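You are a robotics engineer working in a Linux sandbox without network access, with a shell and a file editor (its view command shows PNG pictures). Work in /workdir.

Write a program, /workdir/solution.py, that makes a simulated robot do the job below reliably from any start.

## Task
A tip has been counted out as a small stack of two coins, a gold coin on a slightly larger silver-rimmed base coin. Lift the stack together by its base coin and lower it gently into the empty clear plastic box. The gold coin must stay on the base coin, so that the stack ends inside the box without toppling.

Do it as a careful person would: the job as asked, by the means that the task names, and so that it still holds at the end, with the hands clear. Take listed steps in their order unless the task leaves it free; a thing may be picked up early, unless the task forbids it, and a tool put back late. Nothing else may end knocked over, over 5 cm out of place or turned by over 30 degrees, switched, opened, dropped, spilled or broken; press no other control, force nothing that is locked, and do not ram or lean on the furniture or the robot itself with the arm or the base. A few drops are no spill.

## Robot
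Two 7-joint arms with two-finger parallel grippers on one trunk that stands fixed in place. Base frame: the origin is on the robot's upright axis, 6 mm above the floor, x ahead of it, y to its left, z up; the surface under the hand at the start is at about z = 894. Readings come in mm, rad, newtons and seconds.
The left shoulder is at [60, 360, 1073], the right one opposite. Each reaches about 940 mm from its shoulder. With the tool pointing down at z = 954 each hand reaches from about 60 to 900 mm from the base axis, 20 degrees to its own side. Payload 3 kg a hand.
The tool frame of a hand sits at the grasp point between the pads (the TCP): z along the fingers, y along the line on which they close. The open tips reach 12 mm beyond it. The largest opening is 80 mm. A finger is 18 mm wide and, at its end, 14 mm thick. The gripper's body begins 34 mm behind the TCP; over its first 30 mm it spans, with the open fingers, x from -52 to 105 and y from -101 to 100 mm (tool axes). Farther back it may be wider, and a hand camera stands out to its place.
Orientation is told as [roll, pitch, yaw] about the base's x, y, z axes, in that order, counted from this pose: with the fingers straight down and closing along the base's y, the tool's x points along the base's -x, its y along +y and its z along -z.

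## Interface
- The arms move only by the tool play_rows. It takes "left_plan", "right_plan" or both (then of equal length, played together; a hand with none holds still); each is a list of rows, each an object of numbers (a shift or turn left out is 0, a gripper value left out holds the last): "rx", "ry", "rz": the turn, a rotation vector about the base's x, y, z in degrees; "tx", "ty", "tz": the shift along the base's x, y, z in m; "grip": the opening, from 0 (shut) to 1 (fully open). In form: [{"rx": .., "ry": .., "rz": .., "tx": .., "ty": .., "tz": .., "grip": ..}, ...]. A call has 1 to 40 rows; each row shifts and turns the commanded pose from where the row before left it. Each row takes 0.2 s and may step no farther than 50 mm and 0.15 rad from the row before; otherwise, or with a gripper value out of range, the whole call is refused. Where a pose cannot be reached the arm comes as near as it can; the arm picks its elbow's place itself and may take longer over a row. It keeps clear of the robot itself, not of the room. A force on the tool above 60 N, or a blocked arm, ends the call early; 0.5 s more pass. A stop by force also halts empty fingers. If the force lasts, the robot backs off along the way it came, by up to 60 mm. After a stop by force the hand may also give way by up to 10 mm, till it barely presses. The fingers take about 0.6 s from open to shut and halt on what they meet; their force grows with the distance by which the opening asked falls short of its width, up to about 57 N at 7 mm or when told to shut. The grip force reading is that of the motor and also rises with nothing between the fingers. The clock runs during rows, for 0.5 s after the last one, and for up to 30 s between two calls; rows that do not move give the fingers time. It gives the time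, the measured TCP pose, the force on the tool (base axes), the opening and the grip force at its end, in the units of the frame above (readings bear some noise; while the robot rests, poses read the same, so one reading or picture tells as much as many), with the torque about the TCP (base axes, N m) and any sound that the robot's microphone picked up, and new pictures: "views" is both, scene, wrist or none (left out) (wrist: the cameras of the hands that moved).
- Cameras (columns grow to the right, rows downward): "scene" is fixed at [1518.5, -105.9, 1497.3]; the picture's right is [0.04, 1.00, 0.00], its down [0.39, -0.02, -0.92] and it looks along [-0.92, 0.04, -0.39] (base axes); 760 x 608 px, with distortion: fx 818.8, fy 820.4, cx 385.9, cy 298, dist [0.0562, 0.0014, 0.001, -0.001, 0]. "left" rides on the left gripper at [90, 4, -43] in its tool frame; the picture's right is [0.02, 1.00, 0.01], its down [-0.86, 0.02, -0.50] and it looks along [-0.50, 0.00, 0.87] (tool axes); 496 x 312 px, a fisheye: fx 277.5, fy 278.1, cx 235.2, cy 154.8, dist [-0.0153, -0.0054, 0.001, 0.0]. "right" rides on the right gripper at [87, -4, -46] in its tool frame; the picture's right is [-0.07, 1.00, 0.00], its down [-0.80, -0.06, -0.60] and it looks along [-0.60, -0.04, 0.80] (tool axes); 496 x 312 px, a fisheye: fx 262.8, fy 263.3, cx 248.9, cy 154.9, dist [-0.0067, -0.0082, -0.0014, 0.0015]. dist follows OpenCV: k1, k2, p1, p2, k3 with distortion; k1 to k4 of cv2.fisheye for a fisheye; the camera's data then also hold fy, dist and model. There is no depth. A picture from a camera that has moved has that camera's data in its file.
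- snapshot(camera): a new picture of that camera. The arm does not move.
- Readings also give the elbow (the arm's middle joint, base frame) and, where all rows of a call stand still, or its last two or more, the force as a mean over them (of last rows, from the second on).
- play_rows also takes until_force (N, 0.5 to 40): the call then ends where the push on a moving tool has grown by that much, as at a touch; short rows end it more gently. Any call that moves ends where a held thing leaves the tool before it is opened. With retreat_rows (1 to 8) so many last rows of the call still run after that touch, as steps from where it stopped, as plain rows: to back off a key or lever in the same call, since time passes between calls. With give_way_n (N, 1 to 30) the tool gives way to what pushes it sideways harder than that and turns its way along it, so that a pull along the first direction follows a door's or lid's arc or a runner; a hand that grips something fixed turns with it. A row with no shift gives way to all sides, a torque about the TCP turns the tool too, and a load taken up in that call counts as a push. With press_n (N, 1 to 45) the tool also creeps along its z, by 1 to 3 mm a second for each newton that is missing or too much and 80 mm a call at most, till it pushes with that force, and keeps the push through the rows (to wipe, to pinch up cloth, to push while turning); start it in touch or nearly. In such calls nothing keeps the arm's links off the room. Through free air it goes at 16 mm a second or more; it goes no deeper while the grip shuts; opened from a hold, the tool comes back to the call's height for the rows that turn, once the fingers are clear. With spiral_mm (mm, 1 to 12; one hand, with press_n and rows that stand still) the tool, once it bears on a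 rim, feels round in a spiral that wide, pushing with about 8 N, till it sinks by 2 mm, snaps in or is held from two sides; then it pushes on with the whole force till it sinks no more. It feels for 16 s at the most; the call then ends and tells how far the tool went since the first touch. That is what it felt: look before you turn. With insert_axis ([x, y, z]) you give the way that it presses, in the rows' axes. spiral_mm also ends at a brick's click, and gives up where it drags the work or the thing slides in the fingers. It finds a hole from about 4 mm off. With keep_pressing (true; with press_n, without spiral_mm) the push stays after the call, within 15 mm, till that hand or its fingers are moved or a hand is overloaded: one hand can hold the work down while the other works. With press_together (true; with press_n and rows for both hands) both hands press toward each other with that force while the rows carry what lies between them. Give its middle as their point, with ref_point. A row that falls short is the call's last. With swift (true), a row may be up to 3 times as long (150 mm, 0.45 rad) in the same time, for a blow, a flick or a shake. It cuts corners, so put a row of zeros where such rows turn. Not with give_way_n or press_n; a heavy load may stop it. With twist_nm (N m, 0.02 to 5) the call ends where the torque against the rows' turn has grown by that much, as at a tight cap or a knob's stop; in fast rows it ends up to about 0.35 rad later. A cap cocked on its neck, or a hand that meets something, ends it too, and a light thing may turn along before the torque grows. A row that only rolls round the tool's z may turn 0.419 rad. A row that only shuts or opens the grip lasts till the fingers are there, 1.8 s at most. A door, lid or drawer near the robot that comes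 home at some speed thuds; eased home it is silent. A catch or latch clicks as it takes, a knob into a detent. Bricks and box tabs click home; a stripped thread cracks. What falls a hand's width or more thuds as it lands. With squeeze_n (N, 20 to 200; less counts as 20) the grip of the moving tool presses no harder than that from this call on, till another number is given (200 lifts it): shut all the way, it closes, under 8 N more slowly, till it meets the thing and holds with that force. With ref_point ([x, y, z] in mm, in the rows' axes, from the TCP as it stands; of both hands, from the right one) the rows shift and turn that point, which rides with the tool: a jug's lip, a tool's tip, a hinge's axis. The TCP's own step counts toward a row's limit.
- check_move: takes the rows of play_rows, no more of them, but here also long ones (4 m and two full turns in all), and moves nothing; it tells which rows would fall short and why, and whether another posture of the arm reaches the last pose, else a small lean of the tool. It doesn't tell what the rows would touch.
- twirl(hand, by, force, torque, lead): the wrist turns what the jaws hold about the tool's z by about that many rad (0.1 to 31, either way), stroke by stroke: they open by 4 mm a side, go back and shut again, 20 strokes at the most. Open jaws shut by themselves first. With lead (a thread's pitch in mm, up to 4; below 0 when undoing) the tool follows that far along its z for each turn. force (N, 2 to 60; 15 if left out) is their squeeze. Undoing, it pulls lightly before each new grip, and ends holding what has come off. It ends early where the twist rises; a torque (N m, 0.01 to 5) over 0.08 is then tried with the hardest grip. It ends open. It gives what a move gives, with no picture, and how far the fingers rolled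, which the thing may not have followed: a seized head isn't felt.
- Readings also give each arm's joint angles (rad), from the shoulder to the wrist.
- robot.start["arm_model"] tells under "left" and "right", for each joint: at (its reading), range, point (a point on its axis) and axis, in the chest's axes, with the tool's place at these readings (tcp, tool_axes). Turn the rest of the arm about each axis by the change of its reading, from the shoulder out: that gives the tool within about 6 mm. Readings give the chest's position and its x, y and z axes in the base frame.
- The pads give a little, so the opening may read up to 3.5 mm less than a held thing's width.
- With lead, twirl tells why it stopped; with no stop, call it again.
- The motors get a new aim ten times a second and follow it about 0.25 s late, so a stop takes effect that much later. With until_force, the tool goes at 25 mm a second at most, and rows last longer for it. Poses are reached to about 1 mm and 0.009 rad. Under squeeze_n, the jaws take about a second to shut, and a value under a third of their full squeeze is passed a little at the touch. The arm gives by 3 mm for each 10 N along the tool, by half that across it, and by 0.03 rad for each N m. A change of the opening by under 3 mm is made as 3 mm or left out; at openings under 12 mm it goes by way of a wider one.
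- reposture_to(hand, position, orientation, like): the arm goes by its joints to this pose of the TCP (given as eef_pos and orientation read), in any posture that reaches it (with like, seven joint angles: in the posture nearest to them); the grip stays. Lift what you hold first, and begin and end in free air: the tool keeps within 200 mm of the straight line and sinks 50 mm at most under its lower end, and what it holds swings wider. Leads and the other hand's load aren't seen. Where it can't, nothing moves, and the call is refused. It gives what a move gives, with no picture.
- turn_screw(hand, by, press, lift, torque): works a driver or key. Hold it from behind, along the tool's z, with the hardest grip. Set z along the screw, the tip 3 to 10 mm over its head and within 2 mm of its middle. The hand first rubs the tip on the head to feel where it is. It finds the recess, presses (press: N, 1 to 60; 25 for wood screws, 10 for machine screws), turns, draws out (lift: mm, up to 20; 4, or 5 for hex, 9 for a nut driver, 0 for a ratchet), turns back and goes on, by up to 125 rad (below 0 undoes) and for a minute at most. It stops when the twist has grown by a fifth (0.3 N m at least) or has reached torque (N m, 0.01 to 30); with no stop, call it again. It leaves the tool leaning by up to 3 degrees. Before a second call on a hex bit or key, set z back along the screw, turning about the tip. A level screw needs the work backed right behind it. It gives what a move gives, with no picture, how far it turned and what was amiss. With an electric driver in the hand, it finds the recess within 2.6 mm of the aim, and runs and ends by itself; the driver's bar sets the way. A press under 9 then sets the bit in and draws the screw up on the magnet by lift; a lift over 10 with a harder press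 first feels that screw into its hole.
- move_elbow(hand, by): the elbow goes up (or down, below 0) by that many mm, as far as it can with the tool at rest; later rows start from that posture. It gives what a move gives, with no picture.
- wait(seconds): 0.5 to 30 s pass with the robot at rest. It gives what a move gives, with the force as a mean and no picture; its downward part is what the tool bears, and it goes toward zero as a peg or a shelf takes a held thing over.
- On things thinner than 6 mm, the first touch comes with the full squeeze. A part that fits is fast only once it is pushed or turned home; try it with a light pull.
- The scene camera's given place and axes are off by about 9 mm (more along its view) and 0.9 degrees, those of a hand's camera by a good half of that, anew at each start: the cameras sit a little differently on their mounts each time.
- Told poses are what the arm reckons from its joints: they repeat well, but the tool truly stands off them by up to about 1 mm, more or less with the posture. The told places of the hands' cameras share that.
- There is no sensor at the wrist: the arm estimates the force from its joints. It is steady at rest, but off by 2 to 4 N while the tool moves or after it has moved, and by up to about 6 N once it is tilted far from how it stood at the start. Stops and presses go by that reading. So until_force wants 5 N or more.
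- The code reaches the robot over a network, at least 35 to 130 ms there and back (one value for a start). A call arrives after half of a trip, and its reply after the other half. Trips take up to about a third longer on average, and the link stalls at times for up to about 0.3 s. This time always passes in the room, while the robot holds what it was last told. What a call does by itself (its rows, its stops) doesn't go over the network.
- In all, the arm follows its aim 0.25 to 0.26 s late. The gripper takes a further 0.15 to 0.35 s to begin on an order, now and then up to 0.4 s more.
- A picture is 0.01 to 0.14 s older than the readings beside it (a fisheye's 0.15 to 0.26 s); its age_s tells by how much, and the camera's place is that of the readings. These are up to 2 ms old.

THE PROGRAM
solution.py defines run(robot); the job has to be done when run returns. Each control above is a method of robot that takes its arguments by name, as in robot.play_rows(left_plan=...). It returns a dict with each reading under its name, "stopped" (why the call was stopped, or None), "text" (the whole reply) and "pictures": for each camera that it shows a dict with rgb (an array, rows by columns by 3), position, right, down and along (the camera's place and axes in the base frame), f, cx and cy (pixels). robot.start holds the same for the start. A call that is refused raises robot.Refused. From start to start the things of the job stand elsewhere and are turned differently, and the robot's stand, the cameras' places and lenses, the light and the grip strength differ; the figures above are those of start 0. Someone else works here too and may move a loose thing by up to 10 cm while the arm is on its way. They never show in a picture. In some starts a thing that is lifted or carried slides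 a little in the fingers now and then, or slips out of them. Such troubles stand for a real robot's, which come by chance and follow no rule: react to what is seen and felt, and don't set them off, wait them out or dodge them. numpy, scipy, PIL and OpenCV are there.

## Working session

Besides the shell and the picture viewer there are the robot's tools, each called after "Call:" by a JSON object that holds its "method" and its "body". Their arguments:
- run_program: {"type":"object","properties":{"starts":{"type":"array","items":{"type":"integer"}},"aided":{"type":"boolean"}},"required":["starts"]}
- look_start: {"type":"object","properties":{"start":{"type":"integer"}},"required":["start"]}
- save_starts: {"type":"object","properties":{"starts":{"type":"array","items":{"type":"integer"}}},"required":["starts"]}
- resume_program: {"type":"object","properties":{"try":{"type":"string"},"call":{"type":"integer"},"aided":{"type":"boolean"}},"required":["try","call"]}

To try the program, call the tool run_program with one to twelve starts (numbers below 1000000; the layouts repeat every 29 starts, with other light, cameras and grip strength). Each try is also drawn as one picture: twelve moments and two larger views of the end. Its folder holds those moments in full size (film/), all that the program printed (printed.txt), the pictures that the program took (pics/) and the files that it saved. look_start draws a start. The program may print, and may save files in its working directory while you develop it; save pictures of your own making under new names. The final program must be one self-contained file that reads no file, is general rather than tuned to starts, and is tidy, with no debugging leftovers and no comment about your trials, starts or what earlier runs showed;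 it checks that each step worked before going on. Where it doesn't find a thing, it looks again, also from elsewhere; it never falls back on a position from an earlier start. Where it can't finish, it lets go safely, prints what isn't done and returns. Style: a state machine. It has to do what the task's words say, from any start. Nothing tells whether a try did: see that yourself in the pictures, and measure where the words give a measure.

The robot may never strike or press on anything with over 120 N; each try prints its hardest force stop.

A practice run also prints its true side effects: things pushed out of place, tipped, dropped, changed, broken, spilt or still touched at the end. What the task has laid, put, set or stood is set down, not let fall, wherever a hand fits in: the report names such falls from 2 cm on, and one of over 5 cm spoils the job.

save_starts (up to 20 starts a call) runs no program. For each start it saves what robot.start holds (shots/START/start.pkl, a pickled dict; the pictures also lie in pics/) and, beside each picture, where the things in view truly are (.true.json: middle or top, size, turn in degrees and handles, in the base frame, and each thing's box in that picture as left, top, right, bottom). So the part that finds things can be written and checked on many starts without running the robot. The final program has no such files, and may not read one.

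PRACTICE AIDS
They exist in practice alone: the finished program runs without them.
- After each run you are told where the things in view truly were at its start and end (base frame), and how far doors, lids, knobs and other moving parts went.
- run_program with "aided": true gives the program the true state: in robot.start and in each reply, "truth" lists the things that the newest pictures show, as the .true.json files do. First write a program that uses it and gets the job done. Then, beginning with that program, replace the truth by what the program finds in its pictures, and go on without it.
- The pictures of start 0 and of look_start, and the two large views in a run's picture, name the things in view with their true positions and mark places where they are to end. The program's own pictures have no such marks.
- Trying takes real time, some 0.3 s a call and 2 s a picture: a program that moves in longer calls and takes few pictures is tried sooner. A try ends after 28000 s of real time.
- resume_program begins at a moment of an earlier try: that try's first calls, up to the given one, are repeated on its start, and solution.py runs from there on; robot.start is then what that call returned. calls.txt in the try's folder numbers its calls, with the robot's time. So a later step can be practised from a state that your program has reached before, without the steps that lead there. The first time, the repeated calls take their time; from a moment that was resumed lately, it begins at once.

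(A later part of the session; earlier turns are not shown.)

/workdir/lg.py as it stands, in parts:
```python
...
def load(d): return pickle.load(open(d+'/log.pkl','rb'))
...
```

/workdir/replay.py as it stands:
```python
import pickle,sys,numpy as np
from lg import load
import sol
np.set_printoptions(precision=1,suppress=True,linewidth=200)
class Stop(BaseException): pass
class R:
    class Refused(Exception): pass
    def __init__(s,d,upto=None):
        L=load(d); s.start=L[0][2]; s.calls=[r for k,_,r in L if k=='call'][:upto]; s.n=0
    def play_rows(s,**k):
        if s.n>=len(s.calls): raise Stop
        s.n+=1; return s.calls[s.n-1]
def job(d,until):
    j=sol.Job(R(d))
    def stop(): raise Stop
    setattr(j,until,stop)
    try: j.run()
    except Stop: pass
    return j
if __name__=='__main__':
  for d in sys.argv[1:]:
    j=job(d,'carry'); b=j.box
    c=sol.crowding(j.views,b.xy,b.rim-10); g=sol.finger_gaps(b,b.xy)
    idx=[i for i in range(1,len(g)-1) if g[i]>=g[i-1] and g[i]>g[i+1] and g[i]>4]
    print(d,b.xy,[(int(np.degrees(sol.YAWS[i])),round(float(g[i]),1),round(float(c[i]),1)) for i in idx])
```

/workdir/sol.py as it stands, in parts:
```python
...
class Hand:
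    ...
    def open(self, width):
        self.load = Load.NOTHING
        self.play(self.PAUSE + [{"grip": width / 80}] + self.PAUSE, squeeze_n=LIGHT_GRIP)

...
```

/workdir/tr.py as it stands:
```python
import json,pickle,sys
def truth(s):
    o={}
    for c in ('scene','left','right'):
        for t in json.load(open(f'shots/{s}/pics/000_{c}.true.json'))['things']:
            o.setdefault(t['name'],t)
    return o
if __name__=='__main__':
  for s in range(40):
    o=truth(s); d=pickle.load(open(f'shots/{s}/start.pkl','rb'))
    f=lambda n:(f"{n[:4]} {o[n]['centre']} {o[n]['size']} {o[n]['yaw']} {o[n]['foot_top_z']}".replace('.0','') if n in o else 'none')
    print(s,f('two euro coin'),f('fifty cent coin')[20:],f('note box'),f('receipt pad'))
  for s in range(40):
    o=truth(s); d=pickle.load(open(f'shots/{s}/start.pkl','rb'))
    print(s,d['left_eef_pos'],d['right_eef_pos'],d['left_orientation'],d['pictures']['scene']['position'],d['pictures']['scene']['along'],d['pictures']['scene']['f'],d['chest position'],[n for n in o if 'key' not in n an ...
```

```bash
cd /workdir; head -c 5000 runs/060_start221/calls.txt; echo; cat fb.py; cat harness.py
```

```text
1 7.5 s play_rows
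2 10.9 s play_rows
3 13.2 s play_rows
4 16.5 s play_rows
5 20.0 s play_rows
6 23.2 s play_rows
7 26.4 s play_rows
8 29.7 s play_rows
9 33.4 s play_rows
10 34.6 s play_rows
11 35.7 s play_rows
12 39.2 s play_rows
13 40.2 s play_rows
14 42.9 s play_rows
15 43.9 s play_rows
16 47.7 s play_rows
17 49.5 s play_rows
18 51.2 s play_rows
19 53.1 s play_rows
20 54.6 s play_rows
21 56.9 s play_rows
22 59.2 s play_rows
23 62.7 s play_rows
24 65.2 s play_rows
25 67.5 s play_rows
26 69.8 s play_rows
27 71.7 s play_rows
28 74.9 s play_rows
29 77.3 s play_rows
30 79.3 s play_rows
31 82.8 s play_rows
32 86.6 s play_rows
33 87.8 s play_rows
34 91.1 s play_rows
35 93.1 s play_rows
36 96.2 s play_rows
37 98.5 s play_rows
38 101.8 s play_rows
39 104.1 s play_rows
40 106.6 s play_rows
41 109.8 s play_rows
42 111.9 s play_rows
43 115.2 s play_rows
44 118.2 s play_rows
45 120.0 s play_rows
46 121.2 s play_rows
47 122.3 s play_rows
48 125.7 s play_rows
49 126.8 s play_rows
50 129.4 s play_rows
51 130.5 s play_rows
52 134.9 s play_rows
53 136.8 s play_rows
54 138.4 s play_rows
55 140.2 s play_rows
56 142.5 s play_rows
57 145.5 s play_rows
58 148.0 s play_rows
59 151.5 s play_rows
60 153.6 s play_rows
61 156.9 s play_rows
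62 159.4 s play_rows
63 161.7 s play_rows
64 163.3 s play_rows
65 164.4 s play_rows
66 167.8 s play_rows
67 168.9 s play_rows
68 171.5 s play_rows
69 172.6 s play_rows
70 175.6 s play_rows
71 177.4 s play_rows
72 179.2 s play_rows
73 181.4 s play_rows
74 184.3 s play_rows
75 186.6 s play_rows
76 189.8 s play_rows
77 192.2 s play_rows
78 195.4 s play_rows
79 198.0 s play_rows
80 199.7 s play_rows
81 201.1 s play_rows
82 202.1 s play_rows
83 205.6 s play_rows
84 206.6 s play_rows
85 209.3 s play_rows
86 210.3 s play_rows
87 213.4 s play_rows
88 215.3 s play_rows
89 216.9 s play_rows
90 219.1 s play_rows
91 222.0 s play_rows
92 224.3 s play_rows
93 227.6 s play_rows
94 229.7 s play_rows
95 232.9 s play_rows
96 235.6 s play_rows
97 237.3 s play_rows
98 238.7 s play_rows
99 239.7 s play_rows
100 243.2 s play_rows
101 244.2 s play_rows
102 246.9 s play_rows
103 247.9 s play_rows
104 251.3 s play_rows
105 252.7 s play_rows
106 254.3 s play_rows
107 256.6 s play_rows
108 259.4 s play_rows
109 261.7 s play_rows
110 265.0 s play_rows
111 267.2 s play_rows
112 270.4 s play_rows
113 273.0 s play_rows
114 274.6 s play_rows
115 276.1 s play_rows
116 277.1 s play_rows
117 280.6 s play_rows
118 281.6 s play_rows
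119 284.3 s play_rows
120 285.3 s play_rows
121 288.4 s play_rows
122 290.4 s play_rows
123 292.0 s play_rows
124 294.1 s play_rows
125 296.9 s play_rows
126 299.2 s play_rows
127 302.7 s play_rows
128 304.8 s play_rows
129 308.1 s play_rows
130 310.7 s play_rows
131 312.4 s play_rows
132 313.8 s play_rows
133 314.8 s play_rows
134 318.3 s play_rows
135 319.3 s play_rows
136 322.0 s play_rows
137 323.0 s play_rows
138 326.1 s play_rows
139 328.1 s play_rows
140 329.7 s play_rows
141 331.7 s play_rows
142 334.6 s play_rows
143 336.9 s play_rows
144 340.2 s play_rows
145 342.3 s play_rows
146 345.6 s play_rows
147 350.0 s play_rows
148 351.6 s play_rows
149 353.1 s play_rows
150 354.1 s play_rows
151 357.6 s play_rows
152 358.6 s play_rows
153 361.3 s play_rows
154 362.3 s play_rows
155 365.7 s play_rows
156 367.6 s play_rows
157 369.2 s play_rows
158 371.2 s play_rows
159 375.1 s play_rows
160 377.6 s play_rows
161 381.0 s play_rows
162 383.2 s play_rows
163 386.4 s play_rows
164 389.0 s play_rows
165 390.7 s play_rows
166 392.1 s play_rows
167 393.2 s play_rows
168 396.6 s play_rows
169 397.7 s play_rows
170 400.3 s play_rows
171 401.4 s play_rows
172 404.3 s play_rows
173 406.3 s play_rows
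174 407.9 s play_rows
175 409.9 s play_rows
176 412.8 s play_rows
177 415.1 s play_rows
178 418.3 s play_rows
179 420.7 s play_rows
180 423.9 s play_rows
181 428.3 s play_rows
182 429.9 s play_rows
183 431.4 s play_rows
184 432.4 s play_rows
185 435.9 s play_rows
186 436.9 s play_rows
187 439.6 s play_rows
188 440.6 s play_rows
189 443.9 s play_rows
190 445.8 s play_rows
191 447.5 s play_rows
192 449.7 s play_rows
193 453.6 s play_rows
194 456.1 s play_rows
195 459.3 s play_rows
196 461.4 s play_rows
197 464.7 s play_rows
198 467.3 s play_rows
199 468.9 s play_rows
200 470.3 s play_rows
201 471.4 s play_rows
202 475.0 s play_rows
203 476.1 s play_rows
204 478.7 s play_rows
205 479.7 s play_rows
206 483.0 s play_rows
207 484.9 s play_rows
208 486.8 s play_rows
209 488.8 s play_rows
210 491.7 s play_rows
211 494.0 s play_rows
212 497.3 s play_rows
213 499.4 s play_rows
214 502.7 s play_rows
215 506.5 s play_rows
216 508.2 s play_rows
217 509.6 s play_rows
218 510.6 s play_rows
219 514.1 s play_rows
220 515.2 s play_rows
221 517.8 s play_rows
222 518.9 s play_rows
223 522.0 s play_rows
224 524.0 s play_rows
225 525.6 s play_rows
226 527.8 s play_rows
227 531.1 s play_rows
228 533.6 s play_rows
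229 537.0 s play_rows
230 539.2 s play_rows
231 542.4 s play_rows
232 546.8 s play_rows
233 548.4 s play_rows
234 550.0 s play_row
import json,glob,sys,numpy as np
from PIL import Image
import sol
from sol import *
np.set_printoptions(precision=2,suppress=True,linewidth=200)
def pic(f):
    p=json.load(open(f[:-4]+'.json')); p['rgb']=np.array(Image.open(f).convert('RGB')); return p
def mount_of(fs,xy,z):
    mount=np.zeros(6); ds=[]
    for f in fs:
        d=[d for d in find_discs(View(pic(f),mount),np.array(xy,float),40,z) if not d.glare]
        if d: ds.append(d[0])
    place,m,mis=triangulate(ds,908.5,8,mount,Hand.MOUNT_SPREAD)
    return place,m
def parts(v,b):
    s=wire_strengths(v,b.pose[None])[0]
    return np.array([s.mean()]+[s[np.abs(WIRE_DIRECTIONS[:,a])>.5].mean() for a in (0,1,2)])
CASES={'runs/056_start189':((622,108),919,(595,-53),39,909),'runs/055_start172':None}
if __name__=='__main__':
    d='runs/056_start189'; xy,z,bxy,byaw,foot=CASES[d]
    fs=[f for f in sorted(glob.glob(d+'/pics/*.png')) if '000_' not in f]
    place,m=mount_of(fs[:4],xy,z); print(place,m)
    for f in fs[4:22]:
        v=View(pic(f),m)
        tb=refine_box([v],Box(np.array(bxy,float),np.radians(byaw),foot),1.0)
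        g=find_boxes(v,np.array(bxy,float),180,place[2]-STACK_TOP,True)[:3]
        print(f[-12:],'true',tb.pose,parts(v,tb),'|',[(b.pose.round(1).tolist(),round(float(b.score),2),bool(shows_box(v,b))) for b in g])


# ---- development harness (not part of the final program)
import pickle, traceback, time
def _wrap(job, log):
    for st in State:
        n = st.name.lower()
        if hasattr(job, n):
            def mk(f, n):
                def g():
                    log.append(('state', n, None))
                    try: return f()
                    finally:
                        h = job.hand
                        log.append(('after', n, dict(gold=job.gold and job.gold.place.copy(), base=job.base and job.base.place.copy(), box=job.box and (job.box.pose, job.box.score), counter=job.counter, side=h and h.side, mount=h and h.mount.copy(), pos=h and h.reading('eef_pos'), yaw=h and h.yaw, w=h and h.reading('grip_width'), t=h and h.reply['t'], hints=(list(job.coin_hints), list(job.box_hints)))))
                return g
            setattr(job, n, mk(getattr(job, n), n))
class _Robot:
    def __init__(s, r, log): s.r, s.log, s.start, s.Refused = r, log, r.start, r.Refused
    def play_rows(s, **k):
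        try: r = s.r.play_rows(**k)
        except s.Refused as e: print('REFUSED', e); raise
        s.log.append(('call', k, r)); return r
def run(robot):
    log = [('start', None, robot.start)]
    job = Job(_Robot(robot, log))
    if 'inject' in globals(): inject(job, log)
    _wrap(job, log)
    try: job.run()
    finally:
        pickle.dump(log, open('log.pkl', 'wb'))
        ab = dict(survey='S', decide='', find_gold='g', find_base='e', find_box='b', lift='U', hover='H', approach='A', grip='G', carry='C', lower='L', release='R', finish='F')
        print(''.join(ab.get(n, '[%s]' % n) for k, n, _ in log if k == 'state'))
```

```bash
cd /workdir; cat > /tmp/sheet2.py <<'E'
import sys,glob,os
from PIL import Image,ImageDraw
d=sys.argv[1]; a,b=int(sys.argv[3]),int(sys.argv[4])
fs=[f for f in sorted(glob.glob(d+'/pics/*.png')) if 'scene' not in f][2:][a:b]
W,H=330,208;n=5
im=Image.new('RGB',(W*n,H*((len(fs)+n-1)//n)))
for i,f in enumerate(fs):
    t=Image.open(f).convert('RGB').resize((W,H));ImageDraw.Draw(t).text((3,3),os.path.basename(f),fill=(255,0,0))
    im.paste(t,(W*(i%n),H*(i//n)))
im.save(sys.argv[2]);print(len(fs))
E
python3 /tmp/sheet2.py runs/060_start221 /tmp/s.png 6 41; python3 - <<'E'
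import json,glob,numpy as np
for f in sorted(glob.glob('/workdir/runs/060_start221/pics/*right.json'))[6:50]:
    p=json.load(open(f)); print(f[-14:-11],np.round(p['position']),np.round(p['right'],2))
E
```

```text
35
010 [ 571.  -87. 1114.] [-0.35  0.93  0.08]
016 [ 558.  149. 1078.] [0.58 0.81 0.09]
019 [ 558.  149. 1018.] [0.58 0.81 0.09]
021 [558. 149. 980.] [0.58 0.81 0.09]
029 [ 554.   22. 1179.] [0.04 0.99 0.09]
030 [ 595.   13. 1138.] [-0.62  0.78  0.09]
032 [ 610.  136. 1085.] [0.67 0.74 0.09]
033 [ 562.   60. 1178.] [0.04 0.99 0.09]
035 [ 563.   60. 1084.] [0.67 0.74 0.09]
036 [ 542.    3. 1083.] [0.04 1.   0.09]
037 [ 572.  -20. 1149.] [0.42 0.9  0.09]
039 [ 571.  -88. 1119.] [-0.35  0.93  0.09]
051 [ 562.   60. 1179.] [0.03 1.   0.09]
052 [ 595.   13. 1139.] [-0.61  0.79  0.09]
054 [ 609.  136. 1083.] [0.67 0.74 0.09]
055 [ 562.   61. 1179.] [0.04 0.99 0.1 ]
057 [ 560.  -53. 1138.] [-0.61  0.79  0.09]
058 [ 564.   58. 1084.] [0.67 0.74 0.09]
060 [ 555.  -81. 1149.] [0.42 0.9  0.09]
061 [ 555. -150. 1118.] [-0.35  0.93  0.09]
066 [ 604.  116. 1081.] [0.38 0.92 0.09]
069 [ 604.  116. 1022.] [0.38 0.92 0.09]
071 [603. 116. 981.] [0.37 0.92 0.09]
077 [ 604.   88. 1061.] [0.95 0.31 0.09]
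079 [ 545.    6. 1179.] [0.04 1.   0.09]
080 [ 582.  -29. 1139.] [-0.62  0.78  0.09]
081 [ 586.   85. 1083.] [0.67 0.74 0.09]
083 [ 556.  -82. 1149.] [0.43 0.9  0.09]
084 [ 555. -152. 1118.] [-0.36  0.93  0.09]
089 [ 585.  -28. 1074.] [-0.61  0.79  0.08]
091 [ 585.  -28. 1015.] [-0.61  0.79  0.09]
094 [584. -28. 977.] [-0.61  0.79  0.09]
100 [ 565.   30. 1179.] [0.04 1.   0.08]
101 [ 582.  -28. 1140.] [-0.61  0.79  0.09]
102 [ 586.   86. 1084.] [0.67 0.74 0.09]
103 [ 557.  -82. 1149.] [0.43 0.9  0.09]
105 [ 555. -150. 1120.] [-0.35  0.93  0.09]
109 [ 584.  -28. 1075.] [-0.61  0.79  0.09]
112 [ 584.  -28. 1016.] [-0.61  0.79  0.09]
114 [584. -28. 978.] [-0.61  0.79  0.09]
120 [ 564.   29. 1178.] [0.03 1.   0.08]
121 [ 582.  -28. 1139.] [-0.61  0.79  0.09]
122 [ 585.   86. 1083.] [0.67 0.74 0.09]
123 [ 556.  -82. 1149.] [0.42 0.9  0.09]
```

View /tmp/s.png

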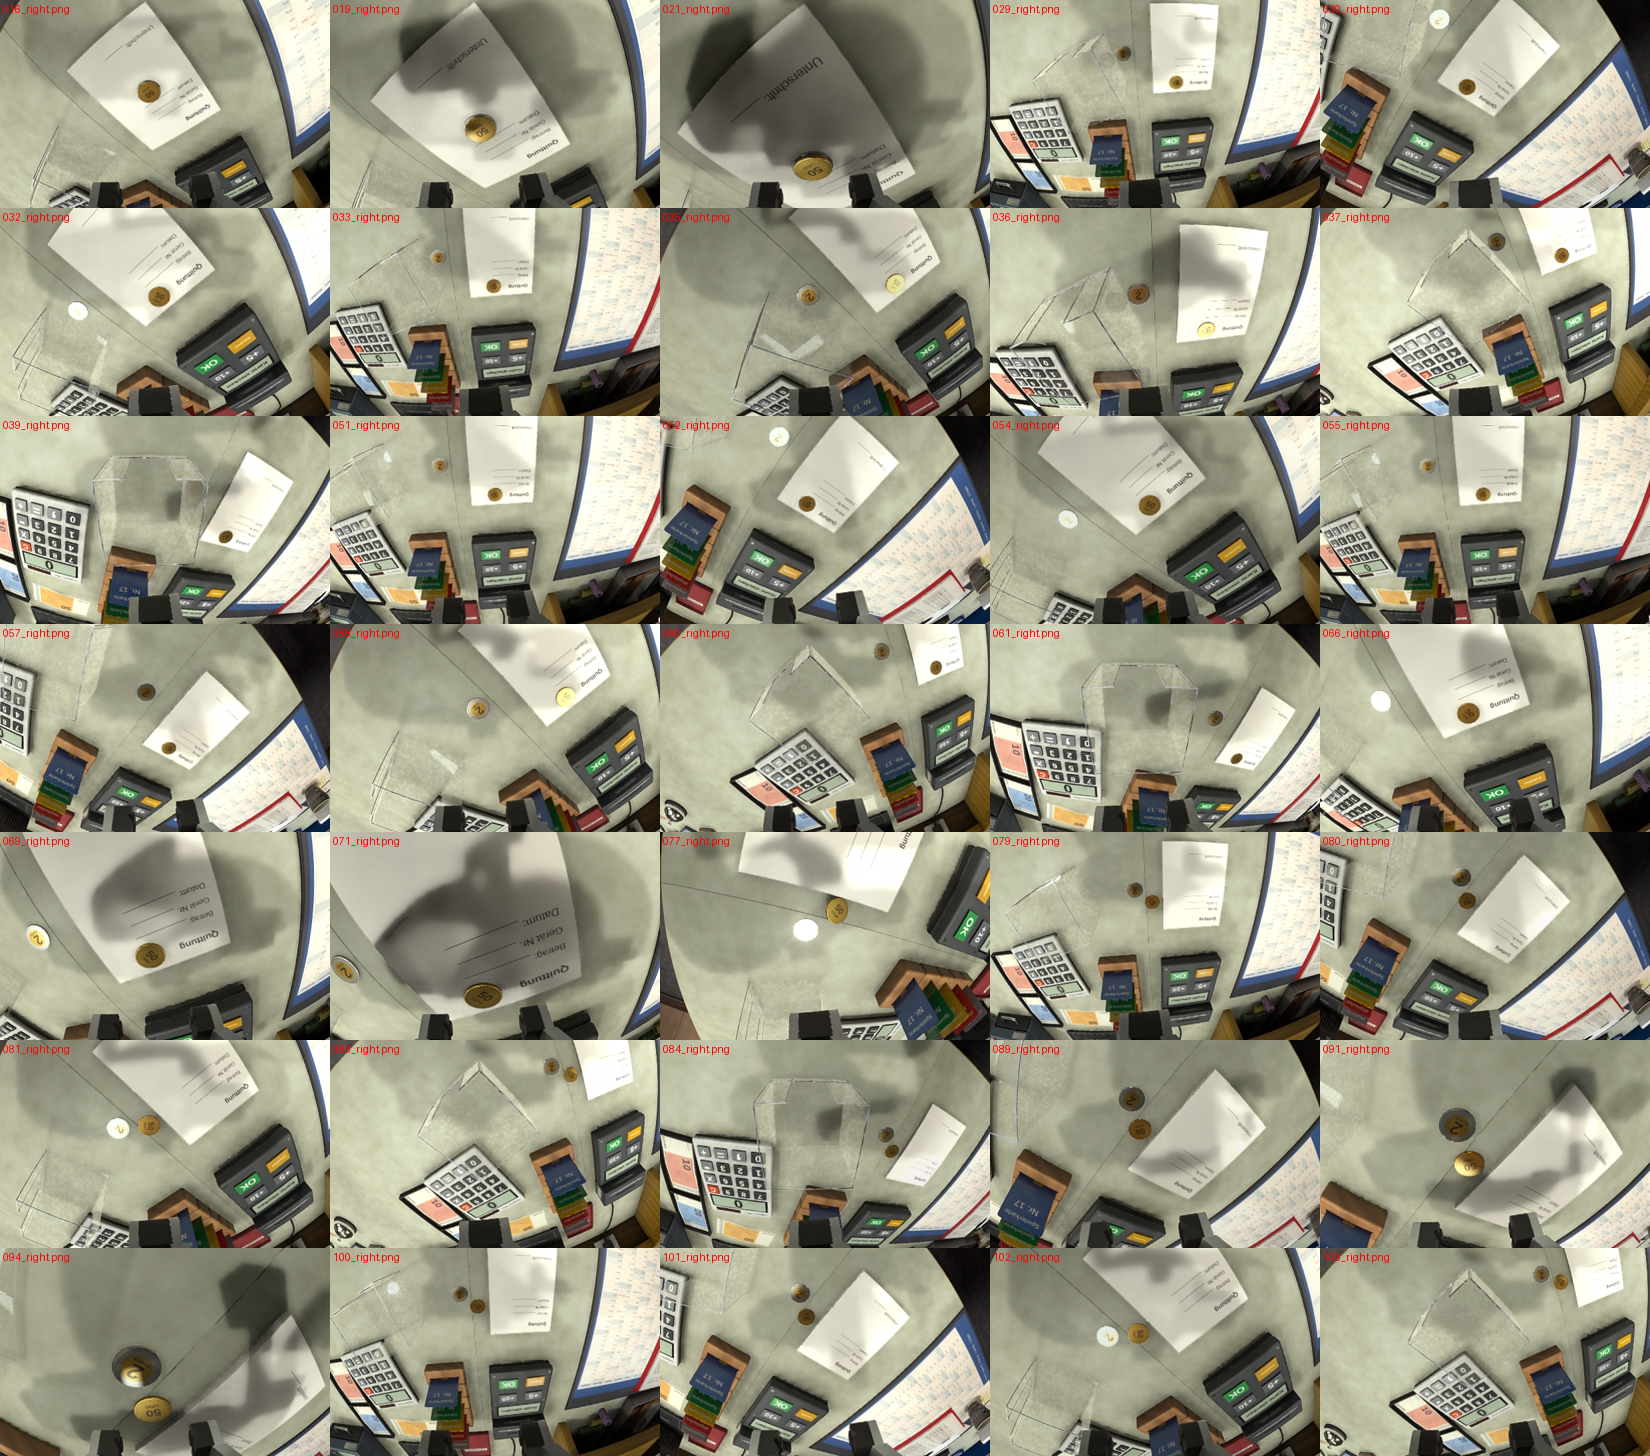

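```bash
cd /workdir; python3 - <<'E'
import json,glob,os,numpy as np
from PIL import Image,ImageDraw
fs=[]
for f in sorted(glob.glob('/workdir/runs/060_start221/pics/*right.json'))[30:]:
    p=json.load(open(f))
    if 1005<p['position'][2]<1025: fs.append(f[:-5]+'.png'); print(f[-14:-11],np.round(p['position']),np.round(p['right'],2))
W,H=330,208;n=5
im=Image.new('RGB',(W*n,H*((len(fs)+n-1)//n)))
for i,f in enumerate(fs):
    t=Image.open(f).convert('RGB').resize((W,H));ImageDraw.Draw(t).text((3,3),os.path.basename(f),fill=(255,0,0))
    im.paste(t,(W*(i%n),H*(i//n)))
im.save('/tmp/s.png')
E
cat src/b_view.py src/e_plan.py
```

```text
091 [ 585.  -28. 1015.] [-0.61  0.79  0.09]
112 [ 584.  -28. 1016.] [-0.61  0.79  0.09]
132 [ 584.  -28. 1015.] [-0.61  0.79  0.09]
151 [ 584.  -28. 1016.] [-0.61  0.79  0.09]
170 [ 585.  -27. 1016.] [-0.61  0.79  0.09]
190 [ 630.  114. 1016.] [0.97 0.23 0.09]
208 [ 585.  -28. 1015.] [-0.61  0.79  0.09]
227 [ 630.  113. 1018.] [0.97 0.24 0.09]
246 [ 584.  -27. 1017.] [-0.61  0.79  0.09]
264 [ 599.   98. 1015.] [0.81 0.59 0.09]
283 [ 630.  114. 1016.] [0.97 0.24 0.09]
301 [ 588.  -24. 1015.] [-0.58  0.81  0.09]
319 [ 588.  -24. 1016.] [-0.58  0.81  0.09]
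337 [ 588.  -25. 1017.] [-0.58  0.81  0.09]
355 [ 604.  100. 1016.] [0.81 0.58 0.1 ]
373 [ 587.  -24. 1015.] [-0.58  0.81  0.09]
391 [ 605.   99. 1016.] [0.81 0.58 0.09]


# ------------------------------------------------------------------ geometry

def heading(angle):
    return np.stack([np.cos(angle), np.sin(angle)], -1)


def bearing(xy):
    return np.arctan2(xy[..., 1], xy[..., 0])


def at_height(xy, z):
    xy = np.asarray(xy, float)
    return np.concatenate([xy, np.broadcast_to(z, xy.shape[:-1])[..., None]], -1)


def turned(xy, angle):
    c, s = np.cos(angle), np.sin(angle)
    xy = np.asarray(xy, float)
    return np.stack([c * xy[..., 0] - s * xy[..., 1], s * xy[..., 0] + c * xy[..., 1]], -1)


def wrapped(angle, period):
    return (angle + period / 2) % period - period / 2


def length(vectors):
    return np.linalg.norm(vectors, axis=-1)


def lattice(*axes):
    return np.stack(np.meshgrid(*axes, indexing="ij"), -1)


def square_grid(centre, half, step):
    offsets = np.arange(-half, half + step / 2, step)
    return lattice(centre[0] + offsets, centre[1] + offsets)


def peaks(score, spacing, count):
    """Indices of the highest local maxima of a map."""
    cells = np.argwhere((score == ndimage.maximum_filter(score, spacing)) & (score > 0))
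    return [tuple(cell) for cell in cells[np.argsort(-score[tuple(cells.T)])[:count]]]


def blurred(image, sigma):
    return cv2.GaussianBlur(image, (0, 0), sigma)


# ------------------------------------------------------------------- cameras

LINE_TURNS = 16


def log_tones(rgb):
    """Brightness, yellowness and redness, on a log scale so that a shadow keeps the colour."""
    r, g, b = np.moveaxis(np.log(rgb.astype(np.float32) + 12), -1, 0)
    return np.stack([(r + g + b) / 3, (r + g) / 2 - b, r - g], -1)


def thin_lines(rgb):
    """Thin dark or bluish lines on a plain ground: one map per direction, stacked."""
    smooth = blurred(rgb, 0.7)
    ground = log_tones(cv2.medianBlur(smooth.round().astype(np.uint8), 11))
    detail = log_tones(smooth) - ground
    signal = -detail[..., 0] - 2.0 * detail[..., 1]
    signal = np.maximum(signal, np.maximum(-2.5 * detail[..., 1], 0.5 * detail[..., 0]))
    lit = ground[..., 0] > np.percentile(ground[..., 0], 75) - 1.2
    noise = 1.5 * np.median(np.abs(detail[..., 0] + 2.0 * detail[..., 1])[lit])
    lines = np.clip((signal - noise) / (0.03 + 2 * noise), 0, 1) * lit
    busy = cv2.medianBlur(cv2.convertScaleAbs(detail[..., 0], alpha=1000), 19) / 1000
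    plain = 1 / (1 + (np.maximum(busy - noise / 2, 0) / 0.022) ** 4)
    offsets = lattice(*[np.arange(-12, 13)] * 2)[..., ::-1]
    maps = []
    for turn in range(LINE_TURNS):
        along, across = np.moveaxis(turned(offsets, -turn * np.pi / LINE_TURNS), -1, 0)
        core, flank = (np.exp(-along ** 2 / 32 - across ** 2 / (2 * w * w)) for w in (0.8, 5))
        kernel = core / core.sum() - 1.3 * flank / flank.sum()
        maps.append(2 * cv2.filter2D(lines, -1, kernel) * plain)
    return np.vstack(maps).astype(np.float32)


class View:
    """A picture and its camera. `mount` corrects the camera's told place and axes."""

    def __init__(self, picture, mount=None):
        self.picture = picture
        self.mount = np.zeros(6) if mount is None else mount
        self.rgb = np.asarray(picture["rgb"], np.float32)

    def pose(self, mount=None):
        mount = self.mount if mount is None else mount
        axes = np.array([self.picture[key] for key in ("right", "down", "along")], float)
        origin = np.asarray(self.picture["position"], float) + mount[:3] @ axes
        return origin, Rotation.from_rotvec(mount[3:]).as_matrix() @ axes

    def project(self, points, mount=None):
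        p = self.picture
        origin, axes = self.pose(mount)
        x, y, z = np.moveaxis((points - origin) @ axes.T, -1, 0)
        k = np.r_[p.get("dist", []), np.zeros(5)]
        if p.get("model") == "fisheye":
            r = np.hypot(x, y) + 1e-9
            angle = np.minimum(np.arctan2(r, z), 1.6)
            a2 = angle * angle
            gain = angle * (1 + a2 * (k[0] + a2 * (k[1] + a2 * (k[2] + a2 * k[3])))) / r
            u, v = x * gain, y * gain
        else:
            x, y = (np.clip(w / np.maximum(z, 1.0), -2, 2) for w in (x, y))
            r2 = x * x + y * y
            gain = 1 + r2 * (k[0] + r2 * (k[1] + r2 * k[4]))
            u = x * gain + 2 * k[2] * x * y + k[3] * (r2 + 2 * x * x)
            v = y * gain + 2 * k[3] * x * y + k[2] * (r2 + 2 * y * y)
        return np.stack([p["cx"] + p["f"] * u, p["cy"] + p.get("fy", p["f"]) * v], -1)

    def shows(self, pixels, margin=3):
        size = np.array(self.rgb.shape[1::-1])
        return np.all((pixels > margin) & (pixels < size - 1 - margin), -1)

    @staticmethod
    def sample(image, pixels):
        """The image at a two-dimensional array of pixel places."""
        return cv2.remap(image, pixels.astype(np.float32), None, cv2.INTER_LINEAR,
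                         borderMode=cv2.BORDER_REPLICATE)

    @cached_property
    def tones(self):
        return log_tones(self.rgb)

    @cached_property
    def bare(self):
        """1 where the picture is as light and as pale as the counter, else 0."""
        tones = blurred(self.tones, 1.5)
        light = tones[..., 0] > np.percentile(tones[..., 0], 65)
        change = tones - np.median(tones[light], 0)
        pale = (change[..., 0] > -0.6) & (length(change[..., 1:]) < 0.2)
        return cv2.erode(pale.astype(np.float32), np.ones((3, 3)))

    @cached_property
    def line_maps(self):
        return thin_lines(self.rgb)

    def line_strength(self, pixels, directions):
        """How much the picture looks like a thin line along the given pixel directions."""
        turn = np.round(bearing(directions) * LINE_TURNS / np.pi) % LINE_TURNS
        stacked = pixels.copy()
        stacked[..., 1] += turn * len(self.rgb)
        return self.sample(self.line_maps, stacked) * self.shows(pixels)


class CloseView(View):
    """A view from so near the box that some of its edges are broad lines."""

    @cached_property
    def line_maps(self):
        thin = thin_lines(self.rgb)
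        broad = thin_lines(cv2.resize(self.rgb, None, fx=0.5, fy=0.5, interpolation=cv2.INTER_AREA))
        return np.maximum(thin, cv2.resize(broad, thin.shape[::-1]))


def clutter(views, points):
    """Which of the points none of the views looks through on to the bare counter."""
    free = np.zeros(points.shape[:-1], bool)
    for view in views:
        pixels = view.project(points)
        free |= view.shows(pixels) & (view.sample(view.bare, pixels) > 0.5)
    return ~free


# ---------------------------------------------------- choosing the hand's turn

YAWS = np.radians(np.arange(-170, 171, 2.0))


def body_gap(points, xy, yaw):
    """The level distance of points from the body of a hand that stands at xy."""
    local = turned(points - xy, -yaw)
    return np.min([length(np.maximum(np.abs(local - middle) - half, 0))
                   for middle, half in BODY_PARTS], 0)


def crowding(views, xy, z):
    """For each of YAWS, the area (cm^2) of what may stand in the body's way at this height."""
    step = 5.0
    grid = square_grid(xy, 140, step)
    taken = clutter(views, at_height(grid, z))
    past_front_edge = np.logical_or.accumulate(~taken, 0)
    overlap = np.maximum(1 - body_gap(grid[taken & past_front_edge], xy, YAWS[:, None]) / 10, 0)
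    return overlap.sum(1) * (step / 10) ** 2


def box_gaps(box, xy):
    """For each of YAWS, the gap between the box and the body of a hand beside it."""
    floor = box.floor()
    walls = np.vstack([floor[0], floor[-1], floor[:, 0], floor[:, -1]])
    return body_gap(walls, xy, YAWS[:, None]).min(1)


def finger_gaps(box, xy):
    """For each of YAWS, the gap between the box's walls and the fingers inside it."""
    corners = xy + turned(FINGER_CORNERS, YAWS[:, None])
    return -box.distance(corners).max(1) - BOX_WALL
```

View /tmp/s.png

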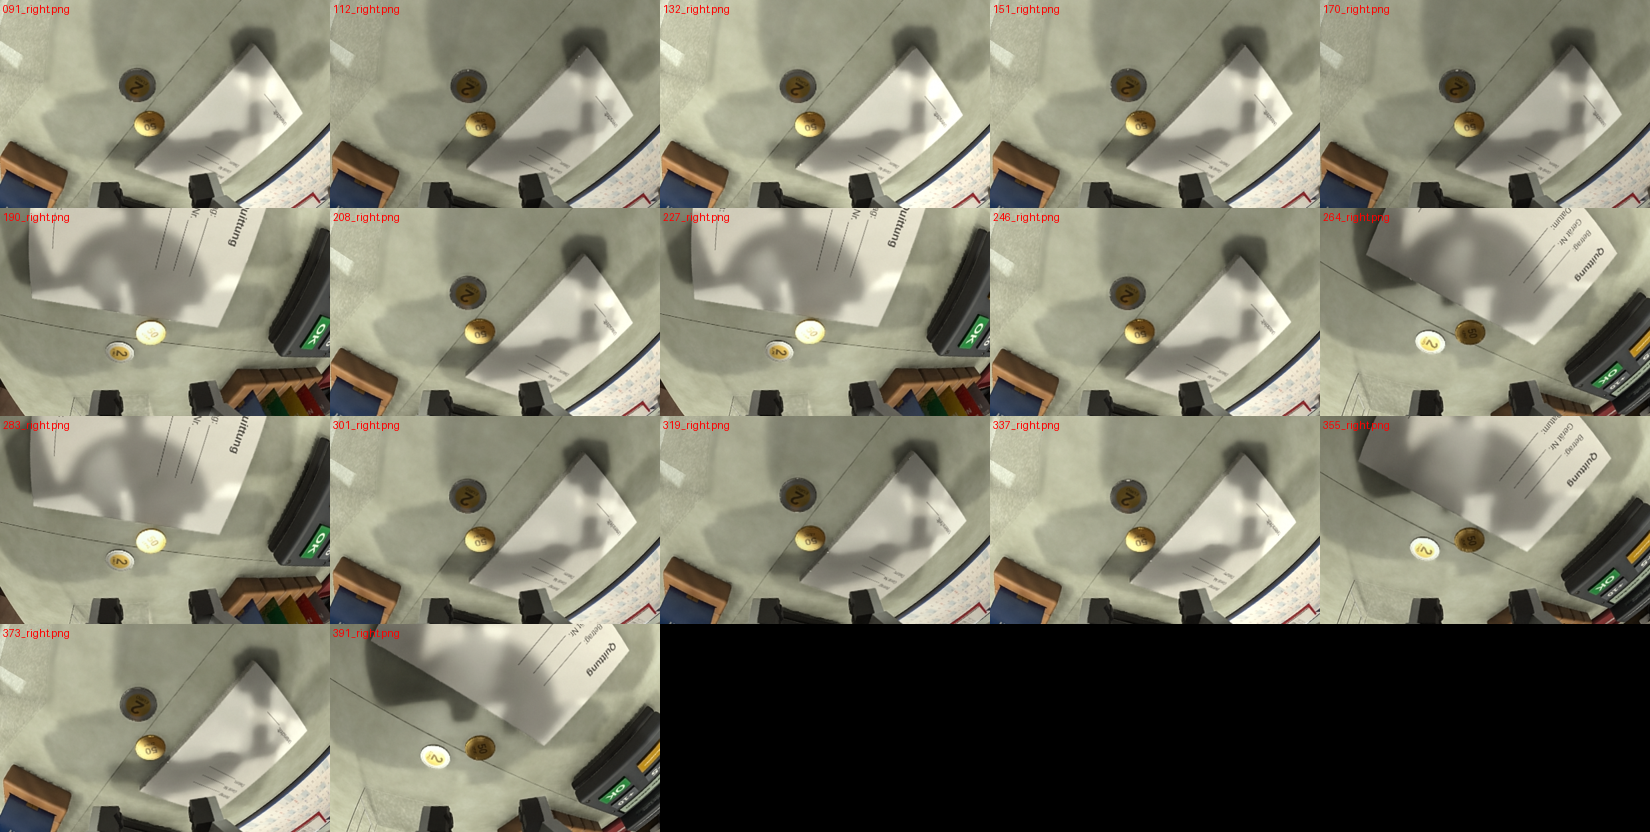

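```bash
cd /workdir; python3 /tmp/sheet2.py runs/060_start220 /tmp/s.png 9 39; cat t_pad.py; cat inj.py
```

```text
30
import sys,time,numpy as np,sol
from replay import job
from tr import truth
for d in sys.argv[1:]:
    try: j=job(d,'find_box')
    except Exception as e: print(d,'ERR',e); continue
    if not j.gold: continue
    s=int(d.split('start')[1]); p=truth(s%29).get('receipt pad')
    z=j.gold.place[2]-4.6; vs=[x.view for x in j.gold.sightings]
    sol.DEBUG.clear(); t=time.time()
    cs=sol.find_corners(vs,j.gold.xy,z); dt=time.time()-t
    sc,yaw,c=sol.DEBUG[0]
    out=[]
    c0=min(cs,key=lambda c:c.xy[0]-c.xy[1])
    for v in vs:
        m=sol.measure_corner(v,c0,z)
        out.append(m and (m.xy-c0.xy))
    sl=np.array(sol.DEBUG[1:])
    sol.DEBUG.clear(); sol.find_corners(vs,j.gold.xy+[-20,-90],z)
    print(d[5:],'%.2f (off %.2f) yaw %.1f/%s'%(sc,sol.DEBUG[0][0],(yaw+90)%180-90,p and p['yaw']+90),c-j.gold.xy,*out,'%.2f'%(sl.min() if len(sl) else -1),'%.1fs'%dt)
import random
def inject(job, log):
    """practice only: let go of the stack on the way, the first DROPS times"""
    Job.MAX_VISITS = 60
    r = job.robot; play = r.play_rows; left = [3]
    rnd = random.Random(int(r.start['left_eef_pos'][0] * 10))
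    def pr(**k):
        st = next(n for kk, n, _ in reversed(log) if kk == 'state')
        h = job.hand
        if st == 'carry' and left[0] and h.load is Load.STACK and h.z < job.counter + 50:
            left[0] -= 1
            rows = k[h.side + '_plan']
            xy = h.xy + np.cumsum([[q.get('tx', 0) * 1000, q.get('ty', 0) * 1000] for q in rows], 0)
            last = int((job.box.distance(xy) > 25).sum())
            i = rnd.randint(1, max(last - 1, 2))
            rows[i] = dict(rows[i], grip=0.42); rows[i + 4] = dict(rows[i + 4], grip=0.0)
            rows += [{'tx': 0.}] * 3
        return play(**k)
    r.play_rows = pr
```

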